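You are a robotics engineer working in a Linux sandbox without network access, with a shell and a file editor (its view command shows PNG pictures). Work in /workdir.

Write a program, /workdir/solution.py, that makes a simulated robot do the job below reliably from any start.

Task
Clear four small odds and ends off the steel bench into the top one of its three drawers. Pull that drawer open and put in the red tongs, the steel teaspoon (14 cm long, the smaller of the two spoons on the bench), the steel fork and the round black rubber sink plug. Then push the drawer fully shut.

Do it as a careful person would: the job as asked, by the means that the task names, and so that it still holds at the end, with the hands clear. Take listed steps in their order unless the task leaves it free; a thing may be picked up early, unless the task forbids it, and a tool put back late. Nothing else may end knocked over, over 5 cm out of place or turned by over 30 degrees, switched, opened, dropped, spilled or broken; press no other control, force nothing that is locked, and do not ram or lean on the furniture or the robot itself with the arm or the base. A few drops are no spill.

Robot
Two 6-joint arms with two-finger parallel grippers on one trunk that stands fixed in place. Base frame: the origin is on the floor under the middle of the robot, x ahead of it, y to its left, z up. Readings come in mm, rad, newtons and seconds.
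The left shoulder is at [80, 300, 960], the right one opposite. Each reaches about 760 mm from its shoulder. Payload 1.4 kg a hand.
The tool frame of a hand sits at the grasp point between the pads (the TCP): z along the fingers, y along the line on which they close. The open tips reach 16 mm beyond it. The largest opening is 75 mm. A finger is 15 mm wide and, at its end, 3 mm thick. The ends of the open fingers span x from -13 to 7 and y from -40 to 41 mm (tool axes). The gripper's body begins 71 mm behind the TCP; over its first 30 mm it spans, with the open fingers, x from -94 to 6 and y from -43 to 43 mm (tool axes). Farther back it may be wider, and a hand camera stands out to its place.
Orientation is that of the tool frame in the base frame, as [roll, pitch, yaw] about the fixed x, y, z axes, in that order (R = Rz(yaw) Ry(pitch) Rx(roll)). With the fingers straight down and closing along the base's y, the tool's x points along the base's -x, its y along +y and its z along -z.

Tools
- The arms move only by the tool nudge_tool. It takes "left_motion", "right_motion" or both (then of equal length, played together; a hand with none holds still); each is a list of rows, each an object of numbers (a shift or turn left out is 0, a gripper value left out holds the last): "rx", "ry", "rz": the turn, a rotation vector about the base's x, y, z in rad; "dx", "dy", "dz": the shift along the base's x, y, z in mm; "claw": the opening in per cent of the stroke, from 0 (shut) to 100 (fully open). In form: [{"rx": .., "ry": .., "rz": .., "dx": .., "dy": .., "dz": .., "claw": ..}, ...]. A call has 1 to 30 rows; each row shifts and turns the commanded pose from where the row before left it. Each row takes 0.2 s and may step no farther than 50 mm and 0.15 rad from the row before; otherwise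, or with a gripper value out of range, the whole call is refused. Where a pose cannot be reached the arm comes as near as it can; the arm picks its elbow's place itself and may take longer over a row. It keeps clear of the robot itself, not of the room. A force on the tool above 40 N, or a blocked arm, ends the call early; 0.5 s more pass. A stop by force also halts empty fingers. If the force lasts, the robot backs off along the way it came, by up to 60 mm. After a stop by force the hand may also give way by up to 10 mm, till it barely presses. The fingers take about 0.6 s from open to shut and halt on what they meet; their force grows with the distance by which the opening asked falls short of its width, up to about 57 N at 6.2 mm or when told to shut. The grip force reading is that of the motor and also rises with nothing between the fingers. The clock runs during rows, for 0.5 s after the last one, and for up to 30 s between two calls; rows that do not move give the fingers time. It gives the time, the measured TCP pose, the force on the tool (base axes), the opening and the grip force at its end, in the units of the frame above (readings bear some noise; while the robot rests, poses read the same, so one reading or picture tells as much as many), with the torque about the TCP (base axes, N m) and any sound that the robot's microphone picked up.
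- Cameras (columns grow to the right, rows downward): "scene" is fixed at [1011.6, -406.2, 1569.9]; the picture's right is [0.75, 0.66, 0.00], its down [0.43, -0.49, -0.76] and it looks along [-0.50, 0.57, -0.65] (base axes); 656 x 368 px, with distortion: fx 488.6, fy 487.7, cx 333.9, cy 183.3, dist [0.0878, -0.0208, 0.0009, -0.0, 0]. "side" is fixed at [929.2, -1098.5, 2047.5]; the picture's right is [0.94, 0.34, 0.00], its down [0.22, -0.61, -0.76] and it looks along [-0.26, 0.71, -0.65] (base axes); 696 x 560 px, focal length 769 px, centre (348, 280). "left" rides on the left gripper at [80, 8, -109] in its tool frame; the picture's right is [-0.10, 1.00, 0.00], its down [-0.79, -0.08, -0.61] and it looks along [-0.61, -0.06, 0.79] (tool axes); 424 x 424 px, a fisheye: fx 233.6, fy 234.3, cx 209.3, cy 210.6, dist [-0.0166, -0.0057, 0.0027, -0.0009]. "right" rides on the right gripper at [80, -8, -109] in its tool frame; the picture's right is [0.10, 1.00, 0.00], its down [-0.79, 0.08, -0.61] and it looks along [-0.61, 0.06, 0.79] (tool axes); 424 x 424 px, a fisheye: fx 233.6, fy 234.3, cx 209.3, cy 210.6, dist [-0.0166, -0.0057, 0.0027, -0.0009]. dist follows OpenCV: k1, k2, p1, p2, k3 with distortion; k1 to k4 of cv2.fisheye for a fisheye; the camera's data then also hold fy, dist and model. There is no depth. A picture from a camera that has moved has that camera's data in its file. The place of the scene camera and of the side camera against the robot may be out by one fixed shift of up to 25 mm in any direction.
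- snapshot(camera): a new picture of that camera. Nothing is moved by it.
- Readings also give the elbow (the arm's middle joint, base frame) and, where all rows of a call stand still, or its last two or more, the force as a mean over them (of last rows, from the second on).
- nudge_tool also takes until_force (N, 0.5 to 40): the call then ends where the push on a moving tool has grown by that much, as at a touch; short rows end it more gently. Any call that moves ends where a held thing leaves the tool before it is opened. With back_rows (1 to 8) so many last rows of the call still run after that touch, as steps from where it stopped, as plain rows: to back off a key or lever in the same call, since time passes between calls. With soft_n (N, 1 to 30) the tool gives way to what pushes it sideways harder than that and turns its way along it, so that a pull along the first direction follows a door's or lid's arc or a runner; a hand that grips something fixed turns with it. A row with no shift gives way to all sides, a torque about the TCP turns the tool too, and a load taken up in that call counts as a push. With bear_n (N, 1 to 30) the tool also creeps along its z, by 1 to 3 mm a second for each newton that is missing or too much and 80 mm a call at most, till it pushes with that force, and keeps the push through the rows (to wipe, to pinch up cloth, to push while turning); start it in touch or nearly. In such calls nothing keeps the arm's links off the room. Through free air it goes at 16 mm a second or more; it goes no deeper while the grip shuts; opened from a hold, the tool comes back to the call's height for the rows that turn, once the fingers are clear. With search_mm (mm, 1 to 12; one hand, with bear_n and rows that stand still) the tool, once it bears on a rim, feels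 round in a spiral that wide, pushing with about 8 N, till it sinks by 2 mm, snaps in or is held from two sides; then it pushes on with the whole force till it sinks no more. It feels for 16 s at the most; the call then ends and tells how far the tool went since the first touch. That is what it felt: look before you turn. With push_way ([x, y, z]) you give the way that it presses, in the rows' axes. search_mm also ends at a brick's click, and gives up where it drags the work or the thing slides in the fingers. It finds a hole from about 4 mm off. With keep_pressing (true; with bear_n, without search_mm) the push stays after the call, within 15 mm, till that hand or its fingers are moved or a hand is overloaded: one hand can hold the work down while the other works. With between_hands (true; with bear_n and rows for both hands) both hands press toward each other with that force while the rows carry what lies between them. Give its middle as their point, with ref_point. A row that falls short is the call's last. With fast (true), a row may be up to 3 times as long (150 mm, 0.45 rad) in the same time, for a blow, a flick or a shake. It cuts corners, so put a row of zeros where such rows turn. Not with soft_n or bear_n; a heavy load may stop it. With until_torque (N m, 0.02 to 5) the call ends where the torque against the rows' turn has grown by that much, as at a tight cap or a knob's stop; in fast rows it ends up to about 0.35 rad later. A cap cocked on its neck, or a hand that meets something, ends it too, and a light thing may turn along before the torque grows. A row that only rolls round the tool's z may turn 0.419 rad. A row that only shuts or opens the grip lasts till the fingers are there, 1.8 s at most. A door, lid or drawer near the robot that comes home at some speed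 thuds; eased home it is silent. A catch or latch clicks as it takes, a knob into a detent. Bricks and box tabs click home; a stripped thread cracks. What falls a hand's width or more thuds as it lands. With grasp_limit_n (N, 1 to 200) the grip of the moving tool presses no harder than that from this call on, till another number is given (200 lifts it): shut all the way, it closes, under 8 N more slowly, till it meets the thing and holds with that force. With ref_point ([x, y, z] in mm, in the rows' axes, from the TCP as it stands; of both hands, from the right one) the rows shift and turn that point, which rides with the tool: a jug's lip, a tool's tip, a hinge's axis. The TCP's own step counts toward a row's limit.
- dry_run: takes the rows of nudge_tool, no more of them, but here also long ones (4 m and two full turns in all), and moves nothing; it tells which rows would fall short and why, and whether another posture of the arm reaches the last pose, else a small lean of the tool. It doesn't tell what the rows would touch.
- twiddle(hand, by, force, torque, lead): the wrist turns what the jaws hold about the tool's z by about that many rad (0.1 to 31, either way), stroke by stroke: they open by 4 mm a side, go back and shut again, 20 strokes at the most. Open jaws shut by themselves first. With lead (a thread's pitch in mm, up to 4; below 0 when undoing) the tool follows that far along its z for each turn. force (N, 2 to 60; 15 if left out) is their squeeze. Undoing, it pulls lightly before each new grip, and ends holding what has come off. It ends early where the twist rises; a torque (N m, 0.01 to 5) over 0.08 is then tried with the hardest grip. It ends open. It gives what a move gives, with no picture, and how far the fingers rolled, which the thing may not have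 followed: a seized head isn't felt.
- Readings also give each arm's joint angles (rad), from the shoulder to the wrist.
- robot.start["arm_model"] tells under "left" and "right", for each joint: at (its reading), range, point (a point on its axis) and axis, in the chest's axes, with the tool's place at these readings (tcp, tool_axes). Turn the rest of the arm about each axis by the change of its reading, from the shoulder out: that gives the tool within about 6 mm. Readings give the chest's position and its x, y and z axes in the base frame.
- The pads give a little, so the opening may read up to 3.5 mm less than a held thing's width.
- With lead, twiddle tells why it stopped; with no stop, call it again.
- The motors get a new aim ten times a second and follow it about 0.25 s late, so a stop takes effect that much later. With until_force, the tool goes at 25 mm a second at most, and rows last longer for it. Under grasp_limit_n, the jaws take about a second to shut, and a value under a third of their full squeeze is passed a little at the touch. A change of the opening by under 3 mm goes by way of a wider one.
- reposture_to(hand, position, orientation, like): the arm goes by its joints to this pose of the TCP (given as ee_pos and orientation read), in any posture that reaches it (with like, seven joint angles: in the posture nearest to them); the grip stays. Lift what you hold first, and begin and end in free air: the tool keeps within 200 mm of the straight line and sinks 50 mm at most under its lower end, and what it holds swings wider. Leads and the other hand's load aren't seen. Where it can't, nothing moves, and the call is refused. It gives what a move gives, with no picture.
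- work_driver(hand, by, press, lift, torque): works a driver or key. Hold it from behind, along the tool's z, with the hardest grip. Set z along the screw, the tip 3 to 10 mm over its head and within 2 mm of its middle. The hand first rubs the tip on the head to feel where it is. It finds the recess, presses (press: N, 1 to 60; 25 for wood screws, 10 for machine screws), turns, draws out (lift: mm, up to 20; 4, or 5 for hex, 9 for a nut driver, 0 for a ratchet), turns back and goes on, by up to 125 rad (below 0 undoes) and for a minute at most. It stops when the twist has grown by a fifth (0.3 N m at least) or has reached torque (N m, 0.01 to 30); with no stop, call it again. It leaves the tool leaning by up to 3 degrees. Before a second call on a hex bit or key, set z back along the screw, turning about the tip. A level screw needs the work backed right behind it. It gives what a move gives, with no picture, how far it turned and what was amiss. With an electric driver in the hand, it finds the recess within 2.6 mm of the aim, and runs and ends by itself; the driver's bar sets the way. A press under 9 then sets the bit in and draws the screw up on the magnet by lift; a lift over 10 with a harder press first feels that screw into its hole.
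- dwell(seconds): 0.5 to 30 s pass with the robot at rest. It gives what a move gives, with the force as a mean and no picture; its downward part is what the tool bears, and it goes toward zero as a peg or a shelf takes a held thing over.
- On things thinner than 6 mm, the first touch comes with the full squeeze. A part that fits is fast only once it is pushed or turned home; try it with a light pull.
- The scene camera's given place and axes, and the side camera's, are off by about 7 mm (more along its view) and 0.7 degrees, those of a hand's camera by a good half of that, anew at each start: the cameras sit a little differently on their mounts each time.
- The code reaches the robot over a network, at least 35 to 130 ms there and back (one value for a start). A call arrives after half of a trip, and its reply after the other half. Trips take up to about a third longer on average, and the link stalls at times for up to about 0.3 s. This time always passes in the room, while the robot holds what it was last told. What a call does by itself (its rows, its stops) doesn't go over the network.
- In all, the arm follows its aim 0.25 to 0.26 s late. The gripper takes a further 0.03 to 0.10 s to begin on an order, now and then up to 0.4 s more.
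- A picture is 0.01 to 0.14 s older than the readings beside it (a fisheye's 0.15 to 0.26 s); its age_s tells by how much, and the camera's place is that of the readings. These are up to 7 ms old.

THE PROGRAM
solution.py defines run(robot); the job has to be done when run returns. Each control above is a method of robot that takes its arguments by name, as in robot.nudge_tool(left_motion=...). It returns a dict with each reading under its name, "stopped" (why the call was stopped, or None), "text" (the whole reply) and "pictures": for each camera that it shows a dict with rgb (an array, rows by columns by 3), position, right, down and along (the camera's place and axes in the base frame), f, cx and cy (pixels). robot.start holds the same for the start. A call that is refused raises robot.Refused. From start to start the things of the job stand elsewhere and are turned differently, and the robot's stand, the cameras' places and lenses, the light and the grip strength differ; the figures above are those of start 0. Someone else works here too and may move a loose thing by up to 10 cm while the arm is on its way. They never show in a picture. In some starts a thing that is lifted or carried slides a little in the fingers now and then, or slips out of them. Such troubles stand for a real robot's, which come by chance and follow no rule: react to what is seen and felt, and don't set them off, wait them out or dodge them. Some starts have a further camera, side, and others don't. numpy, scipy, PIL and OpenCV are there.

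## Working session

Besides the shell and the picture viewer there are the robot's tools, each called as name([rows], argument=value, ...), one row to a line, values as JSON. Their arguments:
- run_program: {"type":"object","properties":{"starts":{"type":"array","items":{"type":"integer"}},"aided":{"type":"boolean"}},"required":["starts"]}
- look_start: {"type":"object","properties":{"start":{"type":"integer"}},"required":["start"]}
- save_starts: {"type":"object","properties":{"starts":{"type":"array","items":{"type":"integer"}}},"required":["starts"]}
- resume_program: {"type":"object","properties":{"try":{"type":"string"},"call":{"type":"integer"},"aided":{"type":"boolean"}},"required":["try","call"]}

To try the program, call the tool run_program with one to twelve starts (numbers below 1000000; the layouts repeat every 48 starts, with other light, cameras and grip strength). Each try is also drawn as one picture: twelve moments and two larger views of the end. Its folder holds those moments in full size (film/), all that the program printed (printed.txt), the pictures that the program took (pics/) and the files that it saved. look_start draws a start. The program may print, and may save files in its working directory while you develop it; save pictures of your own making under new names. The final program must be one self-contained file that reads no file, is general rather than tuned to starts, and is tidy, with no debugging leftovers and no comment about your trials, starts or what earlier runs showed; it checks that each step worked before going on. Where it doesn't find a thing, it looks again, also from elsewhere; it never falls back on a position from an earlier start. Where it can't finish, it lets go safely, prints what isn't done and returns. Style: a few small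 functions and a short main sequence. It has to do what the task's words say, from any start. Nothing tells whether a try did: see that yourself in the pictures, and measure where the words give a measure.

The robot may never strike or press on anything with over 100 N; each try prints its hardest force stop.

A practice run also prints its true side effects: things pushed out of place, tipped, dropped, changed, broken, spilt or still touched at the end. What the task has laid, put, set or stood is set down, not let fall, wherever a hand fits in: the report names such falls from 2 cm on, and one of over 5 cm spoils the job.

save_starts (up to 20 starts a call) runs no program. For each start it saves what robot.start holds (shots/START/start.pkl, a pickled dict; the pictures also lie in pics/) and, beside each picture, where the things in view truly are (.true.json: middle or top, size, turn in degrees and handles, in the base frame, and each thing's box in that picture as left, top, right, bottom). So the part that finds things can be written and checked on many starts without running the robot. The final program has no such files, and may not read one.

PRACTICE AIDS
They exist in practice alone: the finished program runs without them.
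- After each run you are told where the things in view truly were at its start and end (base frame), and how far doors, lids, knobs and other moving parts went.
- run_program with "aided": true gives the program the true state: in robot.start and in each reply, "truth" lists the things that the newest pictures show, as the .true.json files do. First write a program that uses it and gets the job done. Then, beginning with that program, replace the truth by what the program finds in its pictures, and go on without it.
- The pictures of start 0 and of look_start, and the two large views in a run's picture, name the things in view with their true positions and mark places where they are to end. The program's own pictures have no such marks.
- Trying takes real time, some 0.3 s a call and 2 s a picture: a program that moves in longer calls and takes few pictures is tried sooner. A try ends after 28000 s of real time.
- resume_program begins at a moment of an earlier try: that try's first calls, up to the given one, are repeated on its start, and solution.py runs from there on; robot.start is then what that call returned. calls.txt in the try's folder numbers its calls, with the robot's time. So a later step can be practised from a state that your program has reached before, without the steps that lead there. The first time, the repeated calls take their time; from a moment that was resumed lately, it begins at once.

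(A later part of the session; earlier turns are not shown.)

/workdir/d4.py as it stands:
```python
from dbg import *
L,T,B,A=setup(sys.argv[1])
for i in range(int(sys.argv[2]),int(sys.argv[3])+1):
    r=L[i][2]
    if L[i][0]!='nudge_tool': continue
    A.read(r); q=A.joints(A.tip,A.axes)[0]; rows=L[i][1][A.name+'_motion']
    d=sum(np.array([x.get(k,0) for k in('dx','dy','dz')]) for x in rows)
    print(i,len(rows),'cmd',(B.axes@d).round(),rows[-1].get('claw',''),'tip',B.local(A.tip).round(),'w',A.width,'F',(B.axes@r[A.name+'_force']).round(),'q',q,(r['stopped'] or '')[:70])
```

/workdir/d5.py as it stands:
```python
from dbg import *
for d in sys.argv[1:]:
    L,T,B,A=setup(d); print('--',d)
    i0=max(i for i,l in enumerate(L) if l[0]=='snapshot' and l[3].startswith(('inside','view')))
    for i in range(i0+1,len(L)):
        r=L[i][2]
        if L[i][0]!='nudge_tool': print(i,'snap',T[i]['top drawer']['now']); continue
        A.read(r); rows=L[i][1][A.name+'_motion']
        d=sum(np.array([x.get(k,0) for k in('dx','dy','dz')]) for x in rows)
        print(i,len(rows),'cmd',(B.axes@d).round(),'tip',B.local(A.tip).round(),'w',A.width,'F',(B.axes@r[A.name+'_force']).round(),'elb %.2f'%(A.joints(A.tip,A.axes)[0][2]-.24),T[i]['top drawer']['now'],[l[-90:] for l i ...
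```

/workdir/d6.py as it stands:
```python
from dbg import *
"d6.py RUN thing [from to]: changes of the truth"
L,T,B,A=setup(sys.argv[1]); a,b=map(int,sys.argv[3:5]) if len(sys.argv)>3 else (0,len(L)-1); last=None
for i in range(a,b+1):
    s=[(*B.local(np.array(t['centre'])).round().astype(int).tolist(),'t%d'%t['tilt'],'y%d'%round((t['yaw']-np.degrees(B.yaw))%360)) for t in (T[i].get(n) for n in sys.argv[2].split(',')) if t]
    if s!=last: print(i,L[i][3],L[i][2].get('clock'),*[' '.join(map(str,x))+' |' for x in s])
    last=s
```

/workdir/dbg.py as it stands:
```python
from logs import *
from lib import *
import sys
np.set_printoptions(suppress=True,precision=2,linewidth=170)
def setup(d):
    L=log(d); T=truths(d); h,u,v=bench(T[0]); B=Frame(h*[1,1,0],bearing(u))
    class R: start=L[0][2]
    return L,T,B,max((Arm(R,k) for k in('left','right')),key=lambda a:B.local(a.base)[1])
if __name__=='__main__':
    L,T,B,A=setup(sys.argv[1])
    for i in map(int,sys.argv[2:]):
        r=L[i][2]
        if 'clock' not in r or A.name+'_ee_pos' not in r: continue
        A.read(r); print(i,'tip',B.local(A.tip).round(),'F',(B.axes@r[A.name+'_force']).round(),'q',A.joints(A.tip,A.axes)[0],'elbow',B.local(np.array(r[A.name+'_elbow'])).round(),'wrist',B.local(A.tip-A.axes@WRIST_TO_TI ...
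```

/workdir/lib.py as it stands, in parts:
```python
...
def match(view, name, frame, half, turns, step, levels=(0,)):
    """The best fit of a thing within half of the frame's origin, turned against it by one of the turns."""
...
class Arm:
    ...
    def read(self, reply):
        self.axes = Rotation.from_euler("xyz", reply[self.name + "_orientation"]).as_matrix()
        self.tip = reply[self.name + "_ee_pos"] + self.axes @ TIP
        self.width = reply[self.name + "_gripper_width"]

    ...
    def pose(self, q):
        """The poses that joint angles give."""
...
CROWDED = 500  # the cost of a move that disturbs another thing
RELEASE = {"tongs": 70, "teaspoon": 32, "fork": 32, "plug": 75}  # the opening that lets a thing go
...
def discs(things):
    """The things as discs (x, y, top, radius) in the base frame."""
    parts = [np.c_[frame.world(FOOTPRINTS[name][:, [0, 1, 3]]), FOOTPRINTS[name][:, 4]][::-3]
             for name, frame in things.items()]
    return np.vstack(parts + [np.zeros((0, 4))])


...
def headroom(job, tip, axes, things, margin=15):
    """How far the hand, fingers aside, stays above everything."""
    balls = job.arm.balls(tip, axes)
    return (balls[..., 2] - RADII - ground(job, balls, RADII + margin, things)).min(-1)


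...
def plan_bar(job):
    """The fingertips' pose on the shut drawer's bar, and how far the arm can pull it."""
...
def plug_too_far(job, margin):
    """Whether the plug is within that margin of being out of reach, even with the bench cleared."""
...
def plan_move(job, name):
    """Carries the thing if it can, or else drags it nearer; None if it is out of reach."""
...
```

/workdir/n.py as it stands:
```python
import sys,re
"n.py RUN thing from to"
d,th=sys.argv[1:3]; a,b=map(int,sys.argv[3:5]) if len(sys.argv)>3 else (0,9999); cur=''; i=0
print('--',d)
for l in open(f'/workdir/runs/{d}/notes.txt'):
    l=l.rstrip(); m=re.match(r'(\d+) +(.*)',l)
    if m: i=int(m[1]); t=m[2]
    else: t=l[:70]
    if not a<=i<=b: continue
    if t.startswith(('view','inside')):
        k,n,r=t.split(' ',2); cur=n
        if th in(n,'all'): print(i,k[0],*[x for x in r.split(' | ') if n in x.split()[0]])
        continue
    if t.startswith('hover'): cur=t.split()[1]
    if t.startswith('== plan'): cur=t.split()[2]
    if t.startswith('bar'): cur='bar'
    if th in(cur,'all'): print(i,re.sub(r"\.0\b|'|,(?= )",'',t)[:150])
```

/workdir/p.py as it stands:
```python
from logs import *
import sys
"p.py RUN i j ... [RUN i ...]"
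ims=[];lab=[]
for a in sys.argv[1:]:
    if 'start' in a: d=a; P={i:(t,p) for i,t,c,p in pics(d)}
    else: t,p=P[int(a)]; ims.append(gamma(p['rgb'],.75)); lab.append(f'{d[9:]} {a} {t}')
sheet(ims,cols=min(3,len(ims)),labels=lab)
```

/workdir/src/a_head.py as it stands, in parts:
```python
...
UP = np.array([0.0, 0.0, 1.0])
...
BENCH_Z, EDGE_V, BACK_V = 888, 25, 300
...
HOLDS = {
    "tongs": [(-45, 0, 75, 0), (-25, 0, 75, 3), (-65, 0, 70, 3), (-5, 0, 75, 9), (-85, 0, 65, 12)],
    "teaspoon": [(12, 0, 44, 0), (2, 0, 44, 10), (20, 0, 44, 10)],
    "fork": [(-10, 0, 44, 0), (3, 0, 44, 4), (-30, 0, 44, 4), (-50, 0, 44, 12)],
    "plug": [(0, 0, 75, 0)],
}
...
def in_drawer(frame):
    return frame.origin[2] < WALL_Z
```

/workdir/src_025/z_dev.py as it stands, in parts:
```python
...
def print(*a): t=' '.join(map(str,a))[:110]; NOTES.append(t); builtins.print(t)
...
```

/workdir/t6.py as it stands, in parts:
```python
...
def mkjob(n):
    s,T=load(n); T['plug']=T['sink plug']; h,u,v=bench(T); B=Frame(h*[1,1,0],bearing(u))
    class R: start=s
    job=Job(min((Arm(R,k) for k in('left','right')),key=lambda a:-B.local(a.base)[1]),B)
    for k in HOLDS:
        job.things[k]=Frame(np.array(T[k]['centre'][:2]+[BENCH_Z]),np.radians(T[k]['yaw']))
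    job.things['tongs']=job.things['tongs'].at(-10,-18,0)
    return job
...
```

run_program(starts=[232,280,235,236,237,238,239,269,270,275], aided=true)

```text
start 232: the program ran to its end; ended at 448 s after 189 calls; force stops 0; side effects: none; picture: runs/027_start232/film.png
truly, at the start (base frame, mm): top drawer middle [739.0, 185.0, 732.0], slid to 0.0 (shut 0.0, open 420.0); tongs middle [769.0, 15.0, 903.0], turned -45.0 degrees; teaspoon middle [712.0, 237.0, 895.0], turned 128.0 degrees; fork middle [752.0, 104.0, 899.0], turned -45.0 degrees; sink plug middle [619.0, 185.0, 899.0], turned 75.0 degrees; glasswasher start button middle [404.0, 334.0, 641.0], slid to -0.0 (shut 0.0, open 2.0); glasswasher program dial middle [214.0, 511.0, 647.0], turned to 0.0 degrees (shut 0.0, open 240.0); spoon middle [431.0, 672.0, 897.0], turned -41.0 degrees; glasswasher power button middle [150.0, 588.0, 641.0], slid to -0.0 (shut 0.0, open 2.0); dish brush middle [713.0, 458.0, 908.0], turned 131.0 degrees
truly, at the end (base frame, mm): top drawer middle [739.0, 185.0, 732.0], slid to -0.0 (shut 0.0, open 420.0); tongs middle [821.0, 242.0, 706.0], turned -37.0 degrees; teaspoon middle [735.0, 200.0, 698.0], turned 149.0 degrees; fork middle [781.0, 131.0, 702.0], turned -34.0 degrees; sink plug middle [629.0, 236.0, 702.0], turned -26.0 degrees
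truly, parts that move: top drawer slides from 0 (shut) to 420 (open) mm: 0 at the start, 0 to 311.5 on the way, -0 at the end; glasswasher start button slides from 0 (shut) to 2 (open) mm: -0 at the start, -0 to -0 on the way, -0 at the end; glasswasher program dial turns from 0 (shut) to 240 (open) degrees: 0 at the start, 0 to 0 on the way, 0 at the end; glasswasher power button slides from 0 (shut) to 2 (open) mm: -0 at the start, -0 to -0 on the way, -0 at the end; middle drawer slides from 0 (shut) to 420 (open) mm: 0 at the start, 0 to 0 on the way, 0 at the end

start 280: the program ran to its end; ended at 473 s after 180 calls; force stops 0; side effects: none; picture: runs/027_start280/film.png
truly, at the start (base frame, mm): top drawer middle [739.0, 185.0, 732.0], slid to 0.0 (shut 0.0, open 420.0); tongs middle [769.0, 15.0, 903.0], turned -45.0 degrees; teaspoon middle [712.0, 237.0, 895.0], turned 128.0 degrees; fork middle [752.0, 104.0, 899.0], turned -45.0 degrees; sink plug middle [619.0, 185.0, 899.0], turned 75.0 degrees; glasswasher start button middle [404.0, 334.0, 641.0], slid to -0.0 (shut 0.0, open 2.0); glasswasher program dial middle [214.0, 511.0, 647.0], turned to 0.0 degrees (shut 0.0, open 240.0); spoon middle [431.0, 672.0, 897.0], turned -41.0 degrees; glasswasher power button middle [150.0, 588.0, 641.0], slid to -0.0 (shut 0.0, open 2.0); dish brush middle [713.0, 458.0, 908.0], turned 131.0 degrees
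truly, at the end (base frame, mm): top drawer middle [739.0, 185.0, 732.0], slid to -0.0 (shut 0.0, open 420.0); tongs middle [832.0, 237.0, 706.0], turned -37.0 degrees; teaspoon middle [718.0, 202.0, 698.0], turned 157.0 degrees; fork middle [772.0, 122.0, 702.0], turned -32.0 degrees; sink plug middle [609.0, 248.0, 702.0], turned -32.0 degrees
truly, parts that move: top drawer slides from 0 (shut) to 420 (open) mm: 0 at the start, 0 to 316.1 on the way, -0 at the end; glasswasher start button slides from 0 (shut) to 2 (open) mm: -0 at the start, -0 to -0 on the way, -0 at the end; glasswasher program dial turns from 0 (shut) to 240 (open) degrees: 0 at the start, 0 to 0 on the way, 0 at the end; glasswasher power button slides from 0 (shut) to 2 (open) mm: -0 at the start, -0 to -0 on the way, -0 at the end; middle drawer slides from 0 (shut) to 420 (open) mm: 0 at the start, 0 to 0 on the way, 0 at the end

start 235: the program ran to its end; ended at 541 s after 194 calls; force stops 0; side effects: none; picture: runs/027_start235/film.png
truly, at the start (base frame, mm): top drawer middle [775.0, 150.0, 732.0], slid to 0.0 (shut 0.0, open 420.0); tongs middle [707.0, 16.0, 903.0], turned 132.0 degrees; teaspoon middle [680.0, 337.0, 895.0], turned 109.0 degrees; fork middle [696.0, 202.0, 899.0], turned -47.0 degrees; sink plug middle [498.0, 280.0, 899.0], turned -108.0 degrees; glasswasher start button middle [440.0, 298.0, 641.0], slid to -0.0 (shut 0.0, open 2.0); glasswasher program dial middle [249.0, 476.0, 647.0], turned to 0.0 degrees (shut 0.0, open 240.0); spoon middle [467.0, 636.0, 897.0], turned -41.0 degrees; glasswasher power button middle [185.0, 553.0, 641.0], slid to -0.0 (shut 0.0, open 2.0)
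truly, at the end (base frame, mm): top drawer middle [775.0, 150.0, 732.0], slid to -0.0 (shut 0.0, open 420.0); tongs middle [779.0, 211.0, 706.0], turned 145.0 degrees; teaspoon middle [791.0, 144.0, 698.0], turned 146.0 degrees; fork middle [782.0, 81.0, 702.0], turned -43.0 degrees; sink plug middle [644.0, 185.0, 702.0], turned 133.0 degrees
truly, parts that move: top drawer slides from 0 (shut) to 420 (open) mm: 0 at the start, 0 to 310.3 on the way, -0 at the end; glasswasher start button slides from 0 (shut) to 2 (open) mm: -0 at the start, -0 to -0 on the way, -0 at the end; glasswasher program dial turns from 0 (shut) to 240 (open) degrees: 0 at the start, 0 to 0 on the way, 0 at the end; glasswasher power button slides from 0 (shut) to 2 (open) mm: -0 at the start, -0 to -0 on the way, -0 at the end; middle drawer slides from 0 (shut) to 420 (open) mm: 0 at the start, 0 to 0 on the way, 0 at the end

start 236: the program ran to its end; ended at 376 s after 148 calls; force stops 0; side effects: none; picture: runs/027_start236/film.png
truly, at the start (base frame, mm): top drawer middle [810.0, 114.0, 732.0], slid to 0.0 (shut 0.0, open 420.0); tongs middle [626.0, 110.0, 903.0], turned -53.0 degrees; teaspoon middle [699.0, 303.0, 895.0], turned 174.0 degrees; fork middle [629.0, 219.0, 899.0], turned -41.0 degrees; sink plug middle [480.0, 364.0, 899.0], turned 107.0 degrees; glasswasher program dial middle [285.0, 440.0, 647.0], turned to 0.0 degrees (shut 0.0, open 240.0); glasswasher start button middle [475.0, 263.0, 641.0], slid to -0.0 (shut 0.0, open 2.0); glasswasher power button middle [220.0, 517.0, 641.0], slid to -0.0 (shut 0.0, open 2.0); spoon middle [502.0, 601.0, 897.0], turned -41.0 degrees
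truly, at the end (base frame, mm): top drawer middle [810.0, 114.0, 732.0], slid to -0.0 (shut 0.0, open 420.0); tongs middle [912.0, 145.0, 706.0], turned -46.0 degrees; teaspoon middle [798.0, 123.0, 698.0], turned 161.0 degrees; fork middle [806.0, 86.0, 707.0], turned -46.0 degrees; sink plug middle [778.0, 207.0, 702.0], turned -24.0 degrees; glasswasher start button middle [475.0, 263.0, 641.0], slid to -0.0 (shut 0.0, open 2.0)
truly, parts that move: top drawer slides from 0 (shut) to 420 (open) mm: 0 at the start, 0 to 298.8 on the way, -0 at the end; glasswasher program dial turns from 0 (shut) to 240 (open) degrees: 0 at the start, 0 to 0 on the way, 0 at the end; glasswasher start button slides from 0 (shut) to 2 (open) mm: -0 at the start, -0 to -0 on the way, -0 at the end; glasswasher power button slides from 0 (shut) to 2 (open) mm: -0 at the start, -0 to -0 on the way, -0 at the end; middle drawer slides from 0 (shut) to 420 (open) mm: 0 at the start, 0 to 0 on the way, 0 at the end

start 237: the program ran to its end; ended at 359 s after 146 calls; force stops 0; side effects: none; picture: runs/027_start237/film.png
truly, at the start (base frame, mm): top drawer middle [592.0, 654.0, 732.0], slid to 0.0 (shut 0.0, open 420.0); tongs middle [392.0, 512.0, 903.0], turned -180.0 degrees; teaspoon middle [279.0, 755.0, 895.0], turned 174.0 degrees; fork middle [301.0, 634.0, 899.0], turned 139.0 degrees; sink plug middle [101.0, 563.0, 899.0], turned -89.0 degrees; spoon middle [30.0, 780.0, 897.0], turned 4.0 degrees; dish brush middle [380.0, 828.0, 908.0], turned 176.0 degrees; ramekin middle [150.0, 895.0, 935.0], turned 0.0 degrees; mug middle [-110.0, 895.0, 959.0], turned 150.0 degrees
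truly, at the end (base frame, mm): top drawer middle [592.0, 654.0, 732.0], slid to -0.0 (shut 0.0, open 420.0); tongs middle [553.0, 684.0, 706.0], turned 180.0 degrees; teaspoon middle [509.0, 631.0, 698.0], turned 8.0 degrees; fork middle [649.0, 618.0, 702.0], turned -171.0 degrees; sink plug middle [509.0, 600.0, 702.0], turned 101.0 degrees; cereal bowl middle [630.0, 835.0, 922.0], turned 0.0 degrees
truly, parts that move: top drawer slides from 0 (shut) to 420 (open) mm: 0 at the start, 0 to 299.8 on the way, -0 at the end; glasswasher start button slides from 0 (shut) to 2 (open) mm: -0 at the start, -0 to -0 on the way, -0 at the end; middle drawer slides from 0 (shut) to 420 (open) mm: 0 at the start, 0 to 0 on the way, 0 at the end; glasswasher program dial turns from 0 (shut) to 240 (open) degrees: 0 at the start, 0 to 0 on the way, 0 at the end; glasswasher power button slides from 0 (shut) to 2 (open) mm: -0 at the start, -0 to -0 on the way, -0 at the end
With the fork: the fingers did not get it

start 238: the program ran to its end; ended at 343 s after 128 calls; force stops 0; side effects: none; picture: runs/027_start238/film.png
truly, at the start (base frame, mm): top drawer middle [592.0, 754.0, 732.0], slid to 0.0 (shut 0.0, open 420.0); tongs middle [455.0, 632.0, 903.0], turned -177.0 degrees; teaspoon middle [242.0, 781.0, 895.0], turned 9.0 degrees; fork middle [305.0, 699.0, 899.0], turned -5.0 degrees; sink plug middle [126.0, 662.0, 899.0], turned -134.0 degrees; glasswasher program dial middle [-10.0, 613.0, 647.0], turned to 0.0 degrees (shut 0.0, open 240.0); spoon middle [30.0, 880.0, 897.0], turned 4.0 degrees; dish brush middle [380.0, 928.0, 908.0], turned 176.0 degrees
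truly, at the end (base frame, mm): top drawer middle [592.0, 754.0, 732.0], slid to 0.0 (shut 0.0, open 420.0); tongs middle [602.0, 777.0, 706.0], turned 177.0 degrees; teaspoon middle [647.0, 732.0, 698.0], turned 5.0 degrees; fork middle [566.0, 684.0, 702.0], turned 0.0 degrees; sink plug middle [445.0, 747.0, 706.0], turned 154.0 degrees
truly, parts that move: top drawer slides from 0 (shut) to 420 (open) mm: 0 at the start, 0 to 307.6 on the way, 0 at the end; glasswasher program dial turns from 0 (shut) to 240 (open) degrees: 0 at the start, 0 to 0 on the way, 0 at the end; glasswasher start button slides from 0 (shut) to 2 (open) mm: -0 at the start, -0 to -0 on the way, -0 at the end; middle drawer slides from 0 (shut) to 420 (open) mm: 0 at the start, 0 to 0 on the way, 0 at the end

start 239: the program ran to its end; ended at 464 s after 173 calls; force stops 0; side effects: none; picture: runs/027_start239/film.png
truly, at the start (base frame, mm): top drawer middle [598.0, 397.0, 732.0], slid to 0.0 (shut 0.0, open 420.0); tongs middle [671.0, 372.0, 903.0], turned -55.0 degrees; teaspoon middle [504.0, 559.0, 895.0], turned 143.0 degrees; fork middle [479.0, 374.0, 899.0], turned -2.0 degrees; sink plug middle [328.0, 549.0, 899.0], turned -133.0 degrees; spoon middle [290.0, 884.0, 897.0], turned -41.0 degrees; glasswasher program dial middle [73.0, 723.0, 647.0], turned to 0.0 degrees (shut 0.0, open 240.0); dish brush middle [571.0, 670.0, 908.0], turned 131.0 degrees
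truly, at the end (base frame, mm): top drawer middle [598.0, 397.0, 732.0], slid to -0.0 (shut 0.0, open 420.0); tongs middle [652.0, 403.0, 706.0], turned -24.0 degrees; teaspoon middle [678.0, 302.0, 699.0], turned 153.0 degrees; fork middle [588.0, 343.0, 703.0], turned -44.0 degrees; sink plug middle [487.0, 482.0, 702.0], turned 136.0 degrees; cereal bowl middle [753.0, 499.0, 922.0], turned -45.0 degrees
truly, parts that move: top drawer slides from 0 (shut) to 420 (open) mm: 0 at the start, 0 to 229.8 on the way, -0 at the end; glasswasher program dial turns from 0 (shut) to 240 (open) degrees: 0 at the start, 0 to 0 on the way, 0 at the end; middle drawer slides from 0 (shut) to 420 (open) mm: 0 at the start, 0 to 0 on the way, 0 at the end; glasswasher start button slides from 0 (shut) to 2 (open) mm: -0 at the start, -0 to -0 on the way, -0 at the end; bench cupboard door turns from 0 (shut) to 92 (open) degrees: 0 at the start, 0 to 0 on the way, 0 at the end

start 269: the program ran to its end; ended at 310 s after 134 calls; force stops 0; side effects: sink plug tipped; picture: runs/027_start269/film.png
truly, at the start (base frame, mm): top drawer middle [739.0, 256.0, 732.0], slid to 0.0 (shut 0.0, open 420.0); tongs middle [621.0, 224.0, 903.0], turned 136.0 degrees; teaspoon middle [684.0, 441.0, 895.0], turned 153.0 degrees; fork middle [697.0, 259.0, 899.0], turned -43.0 degrees; sink plug middle [436.0, 431.0, 899.0], turned 6.0 degrees; glasswasher start button middle [404.0, 404.0, 641.0], slid to -0.0 (shut 0.0, open 2.0); glasswasher program dial middle [214.0, 582.0, 647.0], turned to 0.0 degrees (shut 0.0, open 240.0); spoon middle [431.0, 742.0, 897.0], turned -41.0 degrees
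truly, at the end (base frame, mm): top drawer middle [739.0, 256.0, 732.0], slid to 0.0 (shut 0.0, open 420.0); tongs middle [782.0, 262.0, 706.0], turned 134.0 degrees; teaspoon middle [747.0, 223.0, 698.0], turned 109.0 degrees; fork middle [739.0, 190.0, 702.0], turned -57.0 degrees; sink plug middle [654.0, 348.0, 716.0], turned -44.0 degrees
truly, parts that move: top drawer slides from 0 (shut) to 420 (open) mm: 0 at the start, 0 to 313.1 on the way, 0 at the end; glasswasher start button slides from 0 (shut) to 2 (open) mm: -0 at the start, -0 to -0 on the way, -0 at the end; glasswasher program dial turns from 0 (shut) to 240 (open) degrees: 0 at the start, 0 to 0 on the way, 0 at the end; middle drawer slides from 0 (shut) to 420 (open) mm: 0 at the start, 0 to 0 on the way, 0 at the end

start 270: the program ran to its end; ended at 391 s after 151 calls; force stops 0; side effects: none; picture: runs/027_start270/film.png
truly, at the start (base frame, mm): top drawer middle [810.0, 114.0, 732.0], slid to 0.0 (shut 0.0, open 420.0); tongs middle [613.0, 157.0, 903.0], turned 141.0 degrees; teaspoon middle [681.0, 299.0, 895.0], turned -31.0 degrees; fork middle [560.0, 318.0, 899.0], turned 136.0 degrees; sink plug middle [390.0, 436.0, 899.0], turned 5.0 degrees; glasswasher program dial middle [285.0, 440.0, 647.0], turned to 0.0 degrees (shut 0.0, open 240.0); glasswasher start button middle [475.0, 263.0, 641.0], slid to -0.0 (shut 0.0, open 2.0); glasswasher power button middle [220.0, 517.0, 641.0], slid to -0.0 (shut 0.0, open 2.0); spoon middle [502.0, 601.0, 897.0], turned -41.0 degrees
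truly, at the end (base frame, mm): top drawer middle [810.0, 114.0, 732.0], slid to 0.0 (shut 0.0, open 420.0); tongs middle [832.0, 143.0, 706.0], turned 125.0 degrees; teaspoon middle [795.0, 146.0, 711.0], turned -88.0 degrees; fork middle [748.0, 201.0, 719.0], turned 59.0 degrees; sink plug middle [756.0, 163.0, 712.0], turned -149.0 degrees; glasswasher start button middle [475.0, 263.0, 641.0], slid to -0.0 (shut 0.0, open 2.0)
truly, parts that move: top drawer slides from 0 (shut) to 420 (open) mm: 0 at the start, 0 to 306.1 on the way, 0 at the end; glasswasher program dial turns from 0 (shut) to 240 (open) degrees: 0 at the start, 0 to 0 on the way, 0 at the end; glasswasher start button slides from 0 (shut) to 2 (open) mm: -0 at the start, -0 to -0 on the way, -0 at the end; glasswasher power button slides from 0 (shut) to 2 (open) mm: -0 at the start, -0 to -0 on the way, -0 at the end; middle drawer slides from 0 (shut) to 420 (open) mm: 0 at the start, 0 to 0 on the way, 0 at the end
With the fork: the fingers did not get it

start 275: the program ran to its end; ended at 369 s after 155 calls; force stops 0; side effects: none; picture: runs/027_start275/film.png
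truly, at the start (base frame, mm): top drawer middle [739.0, 256.0, 732.0], slid to 0.0 (shut 0.0, open 420.0); tongs middle [681.0, 174.0, 903.0], turned -45.0 degrees; teaspoon middle [754.0, 312.0, 895.0], turned -71.0 degrees; fork middle [663.0, 263.0, 899.0], turned -45.0 degrees; sink plug middle [518.0, 349.0, 899.0], turned -58.0 degrees; glasswasher start button middle [404.0, 404.0, 641.0], slid to -0.0 (shut 0.0, open 2.0); glasswasher program dial middle [214.0, 582.0, 647.0], turned to 0.0 degrees (shut 0.0, open 240.0); spoon middle [431.0, 742.0, 897.0], turned -41.0 degrees
truly, at the end (base frame, mm): top drawer middle [739.0, 256.0, 732.0], slid to -0.0 (shut 0.0, open 420.0); tongs middle [802.0, 279.0, 706.0], turned -45.0 degrees; teaspoon middle [722.0, 254.0, 698.0], turned 137.0 degrees; fork middle [748.0, 178.0, 702.0], turned -38.0 degrees; sink plug middle [645.0, 356.0, 702.0], turned -88.0 degrees
truly, parts that move: top drawer slides from 0 (shut) to 420 (open) mm: 0 at the start, 0 to 310.3 on the way, -0 at the end; glasswasher start button slides from 0 (shut) to 2 (open) mm: -0 at the start, -0 to -0 on the way, -0 at the end; glasswasher program dial turns from 0 (shut) to 240 (open) degrees: 0 at the start, 0 to 0 on the way, 0 at the end; middle drawer slides from 0 (shut) to 420 (open) mm: 0 at the start, 0 to 0 on the way, 0 at the end
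```

```bash
cd /workdir && python3 n.py 027_start232 tongs | cut -c1-110; python3 n.py 027_start269 plug; python3 n.py 027_start269 all | grep -E " i | == "; python3 n.py 027_start270 all | grep -E " i | == "
```

```text
-- 027_start232
32 v tongs 0.82 (147,65 y360) T(129,68 y0)
32 == plan tongs (c711 at [-99 4] open 0 tilt 53 elb 0.72 DRAG [-169.   15.])
48 v tongs 0.81 (146,65 y359) T(129,68 y0)
48 == plan tongs (c711 at [-99 4] open 0 tilt 53 elb 0.72 DRAG [-169.   15.])
70 v tongs 0.82 (148,65 y360) T(129,68 y0)
70 == plan tongs (c711 at [-99 4] open 0 tilt 53 elb 0.71 DRAG [-169.   15.])
87 v tongs 0.82 (148,68 y360) T(129,68 y0)
87 == plan tongs (c711 at [-99 4] open 0 tilt 53 elb 0.72 DRAG [-169.   15.])
112 v tongs 0.83 (147,66 y360) T(129,68 y0)
112 == plan tongs (c711 at [-99 4] open 0 tilt 53 elb 0.72 DRAG [-169.   15.])
134 v tongs 0.81 (148,65 y360) T(129,68 y0)
134 == plan tongs (c211 at [-98 2] open 0 tilt 53 elb 0.71 DRAG [-169.   15.])
136 hover tongs 0.72 (152,73 y360) T(129,68 y0)
143 push x3 moved 15 F3.7 tip [54 74 908] err [4 -5 23] w 0
145 grip 0 tip [54 74 908] err [4 -5 23] w 0 T(129,68 y0)
148 grip 0 tip [-101 92 908] err [19 -2 23] w 0 T(-24,83 y359)
151 v tongs 0.82 (-26,81 y359) T(-29,82 y359)
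151 == plan tongs (c44 at [-33 0] open 75 tilt 39 elb 0.70 laid (8,-60 y360) lean [ 26. -10.])
153 hover tongs 0.69 (-12,91 y359) T(-29,82 y359)
157 push x1 moved 0 F0.5 tip [-51 90 895] err [1 -2 18] w 75.1
159 grip 0 tip [-48 94 894] err [3 2 17] w 12.2 T(-30,78 y354)
166 push x3 moved 14 F4.9 tip [-14 -59 698] err [24 4 32] w 12.2
167 grip 70 tip [-14 -41 704] err [24 22 38] w 69.7 T(8,-48 y8)
170 i tongs 0.83 (9,-49 y7) T(8,-48 y8)
176 grip 0 tip [3 -291 762] err [-1 0 5] w 10.5
182 ! inside tongs 432.8 [heard: thud]
185 grip 45 tip [5 13 752] err [1 -17 -5] w 44.5
-- 027_start269
28 v plug 0.84 (-327,96 y0) T(-340,94 y51)
30 v plug 0.86 (-331,95 y0) T(-340,94 y51)
97 v plug 0.86 (-329,93 y0) T(-340,94 y51)
97 == plan plug (c10 at [1 2] open 75 tilt 15 elb 1.33 laid (-145,-122 y320) lean [-9.  0.])
99 hover plug 0.87 (-330,91 y0) T(-340,94 y51)
103 push x2 moved 5 F4.6 tip [-329 94 884] err [1 4 15] w 74.9
105 grip 0 tip [-330 95 884] err [0 5 15] w 50.9 T(-340,94 y50)
110 push x1 moved 0 F18.3 tip [-119 -113 730] err [29 11 48] w 50.9
111 grip 75 tip [-135 -124 696] err [13 -1 14] w 74.4 T(-127,-122 y1)z716 t50
114 i plug 0.75 (-128,-107 y0) T(-127,-122 y1)z716 t50
120 grip 0 tip [-1 -273 763] err [1 -5 -4] w 11.3
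127 ! inside plug 296.2 [heard: thud]
130 grip 45 tip [-5 24 744] err [-1 -27 -23] w 44.5
33 == plan tongs (c65 at [-16 -0] open 75 tilt 36 elb 0.42 laid (21,-72 y180) lean [36.  0.])
54 i tongs 0.83 (25,-68 y180) T(34,-76 y179)
56 == plan teaspoon (c82 at [13 -1] open 44 tilt 48 elb 0.47 laid (30,-133 y180) lean [48.  5.])
74 i teaspoon 0.88 (21,-141 y160) T(25,-153 y161)z698 t18
76 == plan fork (c78 at [-43 0] open 44 tilt 45 elb 0.53 laid (40,-164 y350) lean [44. 10.])
95 i fork 0.71 (30,-161 y348) T(45,-175 y348)
97 == plan plug (c10 at [1 2] open 75 tilt 15 elb 1.33 laid (-145,-122 y320) lean [-9.  0.])
114 i plug 0.75 (-128,-107 y0) T(-127,-122 y1)z716 t50
36 == plan tongs (c98 at [-15 0] open 75 tilt 33 elb 0.41 laid (-6,-84 y171) lean [ 42. -20.])
55 i tongs 0.82 (9,-68 y171) T(6,-69 y170)
58 == plan teaspoon (c118 at [18 1] open 44 tilt 42 elb 0.42 laid (-43,-110 y311) lean [ 26. -25.])
75 i teaspoon 0.76 (-30,-105 y313) T(-36,-110 y318)z711 t19
77 == plan fork (c64 at [-15 -0] open 44 tilt 36 elb 1.06 laid (-41,-124 y131) lean [ 34. -20.])
91 == plan fork (c66 at [-54 -0] open 44 tilt 33 elb 1.21 laid (-110,-109 y111) lean [ 32. -10.])
111 i fork 0.71 (-100,-97 y109) T(-106,-103 y110)z720 t12
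113 == plan plug (c55 at [0 1] open 75 tilt 3 elb 1.27 laid (-91,-123 y201) lean [  3. -20.])
131 i plug 0.87 (-68,-119 y1) T(-75,-124 y256)z712 t31
```

```bash
cd /workdir && cat > t40.py <<'E'
import re,glob,sys
import numpy as np
"set-down heights and errors"
R={}
for f in sorted(glob.glob('runs/02[2-9]*/notes.txt')+glob.glob('runs/03*/notes.txt')):
    L=open(f).read().split('\n'); p=None
    for k,l in enumerate(L):
        m=re.match(r"\d+ == plan (\w+) .*'laid \((-?\d+),(-?\d+) y(\d+)",l)
        if m: p=m
        m=re.match(r'(\d+) +push x(\d) moved \d+ F(\S+) tip \[(\S+), (\S+), (\S+)\] err',l)
        if m and float(m[6])<800 and p:
            for l2 in L[k+1:k+4]:
                t=re.search(r'grip [1-9].* T\((-?\d+),(-?\d+) y(\d+)\)(z(\d+) t(\d+))?',l2)
                if t:
                    R.setdefault(p[1],[]).append((float(m[6]),int(t[1])-int(p[2]),int(t[2])-int(p[3])))
                    if float(m[6])>708 or (t[6] and int(t[6])>20): print(f[5:-10],p[1],'z',m[6],'F',m[3],t[4])
                    break
for n,a in R.items(): print(n,len(a),*[np.percentile(np.array(a)[:,i],[0,10,50,90,100]).round() for i in range(3)])
print('thuds',sum('thud' in open(f).read() for f in glob.glob('runs/02[2-9]*/notes.txt')),len(glob.glob('runs/02[2-9]*/notes.txt')))
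E
python3 t40.py; python3 d5.py 027_start232 027_start269 027_start275
```

```text
023_start66 tongs z 709.0 F 9.1 None
023_start87 fork z 711.0 F 8.3 z716 t10
023_start87 plug z 717.0 F 5.6 z709 t20
024_start198 fork z 714.0 F 8.6 None
024_start205 tongs z 711.0 F 11.4 None
024_start205 teaspoon z 714.0 F 5.9 z698 t18
025_start205 fork z 712.0 F 13.7 None
025_start211 plug z 716.0 F 24.4 z713 t6
025_start223 tongs z 702.0 F 7.9 z763 t25
025_start223 teaspoon z 710.0 F 8.8 z722 t157
026_start224 tongs z 691.0 F 11.4 z706 t180
026_start224 tongs z 691.0 F 4.0 z706 t180
026_start231 plug z 711.0 F 7.7 z711 t25
027_start238 plug z 724.0 F 14.3 z707 t11
027_start269 plug z 730.0 F 18.3 z716 t50
027_start270 teaspoon z 715.0 F 7.2 z711 t17
027_start270 plug z 729.0 F 10.3 z712 t31
tongs 58 [684. 692. 698. 704. 711.] [-17.  -9.   0.  13.  75.] [-51.  -5.   6.  20.  49.]
teaspoon 60 [684. 690. 698. 704. 715.] [-22.  -8.   0.   9.  25.] [-24.  -3.   2.  10.  16.]
fork 60 [682. 692. 698. 705. 714.] [-18.  -4.   3.  13.  42.] [-23.  -2.   4.  11.  23.]
plug 57 [693. 696. 700. 709. 730.] [-43.  -6.   3.  10.  25.] [-12.  -4.   4.   9.  15.]
thuds 34 61
-- 027_start232
171 26 cmd [  36. -194. -177.] tip [ -29. -334.  798.] w 55.1 F [-8.  6.  2.] elb 0.78 311.5 
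172 4 cmd [ 29.  29. -29.] tip [   4. -307.  778.] w 55.1 F [ 2. -2. -1.] elb 0.66 311.4 
173 1 cmd [ 2.  5. -8.] tip [   7. -306.  775.] w 54.7 F [-4.  1.  2.] elb 0.67 311.0 
174 1 cmd [-1.  3. -4.] tip [   9. -305.  772.] w 54.7 F [ 0. -2.  2.] elb 0.68 310.5 
175 1 cmd [-3.  3. -2.] tip [   7. -303.  764.] w 54.7 F [ 5. -4. -1.] elb 0.73 308.6 
176 16 cmd [0. 0. 0.] tip [   3. -291.  762.] w 10.5 F [ 1. -0.  1.] elb 0.74 308.4 
177 17 cmd [  1. 268.   0.] tip [  3. -38. 758.] w 10.2 F [-4. -3.  1.] elb 1.20 61.3 
178 11 cmd [ 0. 12.  0.] tip [  3. -28. 758.] w 10.2 F [-4. -5.  2.] elb 1.19 50.9 
179 11 cmd [ 0. 12.  0.] tip [  3. -16. 758.] w 10.2 F [-7. -5.  3.] elb 1.18 40.1 
180 11 cmd [ 0. 12.  0.] tip [  3.  -3. 758.] w 10.2 F [-6. -4.  3.] elb 1.17 26.8 
181 11 cmd [ 0. 12.  0.] tip [  3.  10. 758.] w 10.2 F [-9. -5.  3.] elb 1.15 14.0 
182 11 cmd [ 0. 12.  0.] tip [  3.  23. 758.] w 10.2 F [-8. -4.  2.] elb 1.13 0.7 ['heard: thud']
183 11 cmd [ 0. 12.  0.] tip [  3.  25. 757.] w 10.2 F [-13. -10.   5.] elb 1.12 -0.0 
184 1 cmd [ -0. -18.   0.] tip [  3.  23. 758.] w 10.2 F [-2. -2.  4.] elb 1.12 -0.0 
185 10 cmd [0. 0. 0.] tip [  5.  13. 752.] w 44.5 F [-1. -3.  1.] elb 1.13 -0.0 
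186 8 cmd [-63. -63.  64.] tip [-57. -31. 817.] w 44.9 F [ 5.  2. -3.] elb 1.56 -0.0 
187 3 cmd [13.  2. 69.] tip [-47. -32. 883.] w 44.9 F [ 5.  1. -3.] elb 1.57 -0.0 
188 24 cmd [  5. -62.  78.] tip [-47. -92. 969.] w 0.0 F [-12.   0.  -3.] elb 0.53 -0.0 
189 snap -0.0
-- 027_start269
115 29 cmd [  47. -173. -171.] tip [ -11. -310.  803.] w 55.0 F [-11.   5.   1.] elb 0.69 311.2 
116 4 cmd [ 17.  33. -33.] tip [   8. -281.  778.] w 55.0 F [-4.  0.  1.] elb 0.69 310.8 
117 1 cmd [-4.  4. -9.] tip [   7. -280.  767.] w 55.0 F [ 4. -4.  1.] elb 0.75 309.0 
118 1 cmd [-3.  3.  2.] tip [   6. -278.  763.] w 55.0 F [11. -7. -2.] elb 0.78 307.7 
119 1 cmd [-1.  1.  5.] tip [   5. -278.  763.] w 55.0 F [ 6. -5. -2.] elb 0.79 307.7 
120 16 cmd [0. 0. 0.] tip [  -1. -273.  763.] w 11.3 F [-1. -1.  0.] elb 0.80 307.1 
121 16 cmd [ -1. 254.   0.] tip [  1. -38. 750.] w 11.2 F [-1. -3. -0.] elb 1.10 65.9 
122 10 cmd [-0. 12.  0.] tip [  2. -29. 749.] w 11.2 F [-0. -4. -0.] elb 1.10 57.3 
123 10 cmd [-0. 12.  0.] tip [  2. -19. 748.] w 11.2 F [-1. -4. -0.] elb 1.08 46.4 
124 10 cmd [-0. 12.  0.] tip [  2.  -7. 748.] w 11.2 F [-2. -5.  1.] elb 1.07 34.4 
125 10 cmd [-0. 12.  0.] tip [  3.   4. 748.] w 11.2 F [-2. -6. -1.] elb 1.04 23.3 
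126 10 cmd [-0. 12.  0.] tip [  3.  16. 748.] w 11.2 F [-5. -7. -1.] elb 1.03 11.7 
127 10 cmd [-0. 12.  0.] tip [  3.  26. 747.] w 11.2 F [-3. -6.  0.] elb 1.00 0.2 ['heard: thud']
128 10 cmd [-0. 12.  0.] tip [  3.  27. 747.] w 11.2 F [ -8. -12.   1.] elb 0.98 -0.0 
129 1 cmd [  0. -18.   0.] tip [  3.  27. 748.] w 11.2 F [ 7. -1.  0.] elb 1.00 -0.0 
130 10 cmd [0. 0. 0.] tip [ -5.  24. 744.] w 44.5 F [ 2. -4. -2.] elb 1.01 -0.0 
131 8 cmd [-37. -73.  73.] tip [-43. -20. 834.] w 44.9 F [ 4.  1. -1.] elb 1.34 0.0 
132 3 cmd [10.  2. 69.] tip [-34. -18. 899.] w 44.9 F [ 5.  1. -2.] elb 1.35 0.0 
133 21 cmd [  6. -68.  56.] tip [-33. -87. 964.] w 0.0 F [-7.  1. -2.] elb 0.62 0.0 
134 snap 0.0
-- 027_start275
137 29 cmd [  40. -185. -173.] tip [ -11. -345.  801.] w 54.8 F [-10.   8.   2.] elb 0.77 301.8 
138 4 cmd [ 21.  32. -32.] tip [   9. -312.  772.] w 54.8 F [-9.  3.  2.] elb 0.77 301.8 
139 1 cmd [-1.  0. -3.] tip [  12. -313.  772.] w 54.8 F [ 4. -2.  0.] elb 0.77 301.8 
140 1 cmd [-4.  1. -3.] tip [   6. -311.  763.] w 54.8 F [ 2. -1.  1.] elb 0.81 301.8 
141 1 cmd [ 2. -0.  6.] tip [   5. -310.  764.] w 54.8 F [-5.  3.  1.] elb 0.80 301.8 
142 16 cmd [0. 0. 0.] tip [   6. -303.  772.] w 11.2 F [ 5. -2.  2.] elb 0.80 302.7 
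143 18 cmd [ -0. 272.   0.] tip [  6. -46. 771.] w 11.2 F [-6. -4.  3.] elb 1.21 56.5 
144 11 cmd [-0. 12.  0.] tip [  6. -36. 771.] w 11.2 F [-13.  -5.   5.] elb 1.20 46.6 
145 11 cmd [-0. 12.  0.] tip [  6. -23. 771.] w 11.2 F [-8. -4.  4.] elb 1.18 34.2 
146 11 cmd [-0. 12.  0.] tip [  5. -11. 771.] w 11.2 F [-8. -5.  4.] elb 1.17 22.0 
147 11 cmd [-0. 12.  0.] tip [  6.   2. 771.] w 11.2 F [-8. -6.  3.] elb 1.15 9.8 
148 10 cmd [-0. 12.  0.] tip [  5.  12. 771.] w 11.2 F [-9. -7.  5.] elb 1.13 -0.0 ['heard: thud']
149 10 cmd [-0. 12.  0.] tip [  5.  13. 771.] w 11.2 F [-10. -10.   7.] elb 1.11 -0.0 
150 1 cmd [  0. -18.   0.] tip [  6.  12. 772.] w 11.2 F [ 2. -2.  4.] elb 1.12 -0.0 
151 10 cmd [0. 0. 0.] tip [  9.   9. 767.] w 44.8 F [-3. -3.  2.] elb 1.13 -0.0 
152 8 cmd [-46. -71.  70.] tip [-39. -50. 832.] w 45.0 F [ 8.  3. -3.] elb 1.47 -0.0 
153 3 cmd [11.  2. 69.] tip [-30. -47. 899.] w 45.0 F [ 1.  1. -3.] elb 1.48 -0.0 
154 21 cmd [ 12. -49.  57.] tip [-23. -98. 964.] w 0.0 F [-4.  0. -1.] elb 0.57 -0.0 
155 snap -0.0
```

```bash
cd /workdir && cat > t41.py <<'E'
from t6 import *
"gaps in the drawer"
def gap(P,r,th):
    if not th: return 99
    D=discs(th); return (np.linalg.norm(P[:,None,:2]-D[:,:2],axis=2)-D[:,3]-np.reshape(r,(-1,1))).min()
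def one(n):
    job=mkjob(n%48); B=job.bench; job.opened=plan_bar(job)[2]-18; o=[]; rg=np.random.default_rng(n)
    if n>=48:
        for F in job.things.values(): F.origin[:2]+=rg.normal(0,8,2)
    for it in range(12):
        left=[k for k in HOLDS if k not in job.stowed]
        if not left: break
        P=[]
        if plug_too_far(job,40): left.sort(key='tongs'.__eq__)
        for k in left:
            m=plan_move(job,k)
            if m: P.append(m)
            if m and m.cost<CROWDED: P=P[-1:]; break
        if not P: o.append(('FAIL',-99,-99,-99,-99,0,0)); break
        m=min(P,key=lambda p:p.cost); k=m.name
        if in_drawer(m.laid):
            tip,ax=job.arm.pose(m.ways[0][-1]); F=tip+np.outer([-.5,.5],ax[:,1])*RELEASE[k]; D=discs({k:m.laid})
            T={a:job.things[a] for a in job.stowed if a=='tongs'}; O={a:job.things[a] for a in job.stowed if a!='tongs'}
            lean=np.degrees(np.arccos(np.clip(ax[2]@job.arm.pose(m.posture)[1][2],-1,1)))
            room=max(mg for mg in range(0,50,2) if mg==0 or headroom(job,tip,ax,{},mg)>0)
            o.append((k[:3],gap(F,0,T),gap(D[:,:3],D[:,3],T),gap(F,0,O),gap(D[:,:3],D[:,3],O),lean,room)); job.stowed.add(k)
        elif m.drag is None:
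            (a,A),(b,C)=job.arm.pose(m.ways[0][2]),job.arm.pose(m.ways[0][-2]); p=job.things['plug']; l=(p.origin-a)@A; l[1]*=15/62; p.origin=(b+C@l)*[1,1,0]+BENCH_Z*UP
        job.things[k]=m.laid
    return n,o
if __name__=='__main__':
  with Pool(2) as P: R=P.map(one,range(int(sys.argv[1])),1)
  print('fails',[n for n,o in R if any(x[0]=='FAIL' for x in o)])
  for k in('ton','tea','for','plu'):
    A=np.array([x[1:] for n,o in R for x in o if x[0]==k])
    print(k,len(A),*['%s %s'%(t,[int((A[:,i]<g).sum()) for g in(0,12,25)]) for i,t in enumerate(('f-tongs','b-tongs','f-oth','b-oth'))],'lean>15',(A[:,4]>15).sum(),'room<24,32',(A[:,5]<24).sum(),(A[:,5]<32).sum(),[n for n,o in R for x in o if x[0]==k and min(x[1:3])<12])
E
export OMP_NUM_THREADS=1 OPENBLAS_NUM_THREADS=1; time timeout 560 python3 t41.py 96
```

```text
fails []
ton 96 f-tongs [0, 0, 0] b-tongs [0, 0, 0] f-oth [0, 10, 13] b-oth [2, 4, 15] lean>15 25 room<24,32 2 19 []
tea 96 f-tongs [0, 0, 37] b-tongs [0, 3, 44] f-oth [0, 0, 2] b-oth [0, 0, 2] lean>15 8 room<24,32 2 7 [19, 47, 95]
for 96 f-tongs [0, 0, 8] b-tongs [6, 8, 15] f-oth [0, 28, 71] b-oth [12, 12, 82] lean>15 17 room<24,32 2 13 [5, 19, 44, 47, 53, 67, 78, 95]
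plu 96 f-tongs [0, 0, 20] b-tongs [3, 8, 44] f-oth [0, 12, 28] b-oth [6, 8, 40] lean>15 79 room<24,32 0 24 [19, 47, 67, 75, 78, 90, 92, 95]
real	5m32.283s
user	10m4.807s
sys	0m25.142s
```

```bash
cd /workdir && python3 n.py 026_start224 tongs | cut -c1-125
```

```text
-- 026_start224
44 v tongs 0.77 (-176,55 y0) T(-178,42 y0)
44 == plan tongs (c18 at [-41 0] open 75 tilt 15 elb 1.42 laid (1,-56 y0) lean [ 15. -10.])
46 hover tongs 0.64 (-169,43 y0) T(-178,42 y0)
50 push x2 moved 4 F6.4 tip [-214 44 886] err [2 3 17] w 74.5
52 grip 0 tip [-213 42 887] err [3 1 18] w 0 T(-142,-58 y2)z768 t152
52 With the tongs: the fingers did not get it
53 grip 75 tip [-211 72 891] err [6 31 22] w 74.5 T(-142,-58 y2)z768 t152
57 v [tongs 0.15]
59 v [tongs 0.00]
61 v [tongs 0.28]
65 v [tongs 0.13]
68 i tongs 0.59 (-148,8 y342) T(-142,-58 y2)z768 t152
70 i tongs 0.59 (-147,10 y342) T(-142,-58 y2)z768 t152
70 == plan tongs (c51 at [114 -34] open 40 tilt 6 elb 1.30 laid (-46,-63 y350) lean [  6. -10.])
72 hover tongs 0.18 (-114,-16 y354) T(-142,-58 y2)z768 t152
74 hover tongs 0.16 (-115,-18 y354) T(-142,-58 y2)z768 t152
76 hover tongs 0.18 (-136,-14 y354) T(-142,-58 y2)z768 t152
76 With the tongs: it is not where it was
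80 i tongs 0.59 (-147,10 y342) T(-142,-58 y2)z768 t152
80 == plan tongs (c41 at [112 -34] open 40 tilt 0 elb 1.18 laid (-52,-70 y0) lean [12.  0.])
82 hover tongs 0.22 (-137,-13 y354) T(-142,-58 y2)z768 t152
84 hover tongs 0.22 (-139,-12 y354) T(-142,-58 y2)z768 t152
86 hover tongs 0.24 (-140,-12 y354) T(-142,-58 y2)z768 t152
93 push x3 moved 2 F11.4 tip [-52 -56 691] err [18 7 28] w 40
95 grip 0 tip [-53 -58 691] err [17 5 28] w 4.4 T(-141,-44 y348)z767 t153
100 push x1 moved 2 F4 tip [60 -106 691] err [4 -0 9] w 4.4
101 grip 40 tip [61 -106 691] err [5 -0 9] w 39.6 T(-51,-121 y6)z706 t180
104 i tongs 0.82 (-47,-88 y6) T(-51,-121 y6)z706 t180
```

```bash
cd /workdir && python3 d6.py 026_start224 tongs 0 55; python3 d4.py 026_start224 45 51; python3 p.py 026_start224 44 46 68
```

```text
0  0.0 -168 60 903 t0 y0 |
47 hover tongs 159.4 -105 34 904 t26 y355 |
48 hover tongs 161.2 -133 -40 768 t152 y2 |
45 24 cmd [-62. 117. -38.] 100.0 tip [-235.   53.  989.] w 74.7 F [-1. -4. -1.] q [ 0.28  0.32  1.33  1.36 -0.22  1.06] 
47 3 cmd [ 23.  -7. -55.]  tip [-210.   50.  932.] w 74.7 F [4. 7. 2.] q [ 0.22  0.23  1.69  0.96 -0.22  0.99] 
48 6 cmd [ -3.  -4. -48.]  tip [-214.   45.  890.] w 74.7 F [0. 1. 2.] q [ 0.22  0.34  1.7   0.95 -0.22  0.99] 
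49 1 cmd [-1. -1. -8.]  tip [-214.   44.  886.] w 74.6 F [-3. -4.  4.] q [ 0.22  0.35  1.7   0.95 -0.22  0.99] 
50 1 cmd [-1. -1. -8.]  tip [-214.   44.  886.] w 74.5 F [-2. -1.  6.] q [ 0.22  0.36  1.69  0.96 -0.22  0.99] 
51 21 cmd [0. 0. 0.] 0.0 tip [-213.   42.  887.] w 0.0 F [-1. -2.  8.] q [ 0.22  0.37  1.68  0.98 -0.22  0.98] 
```

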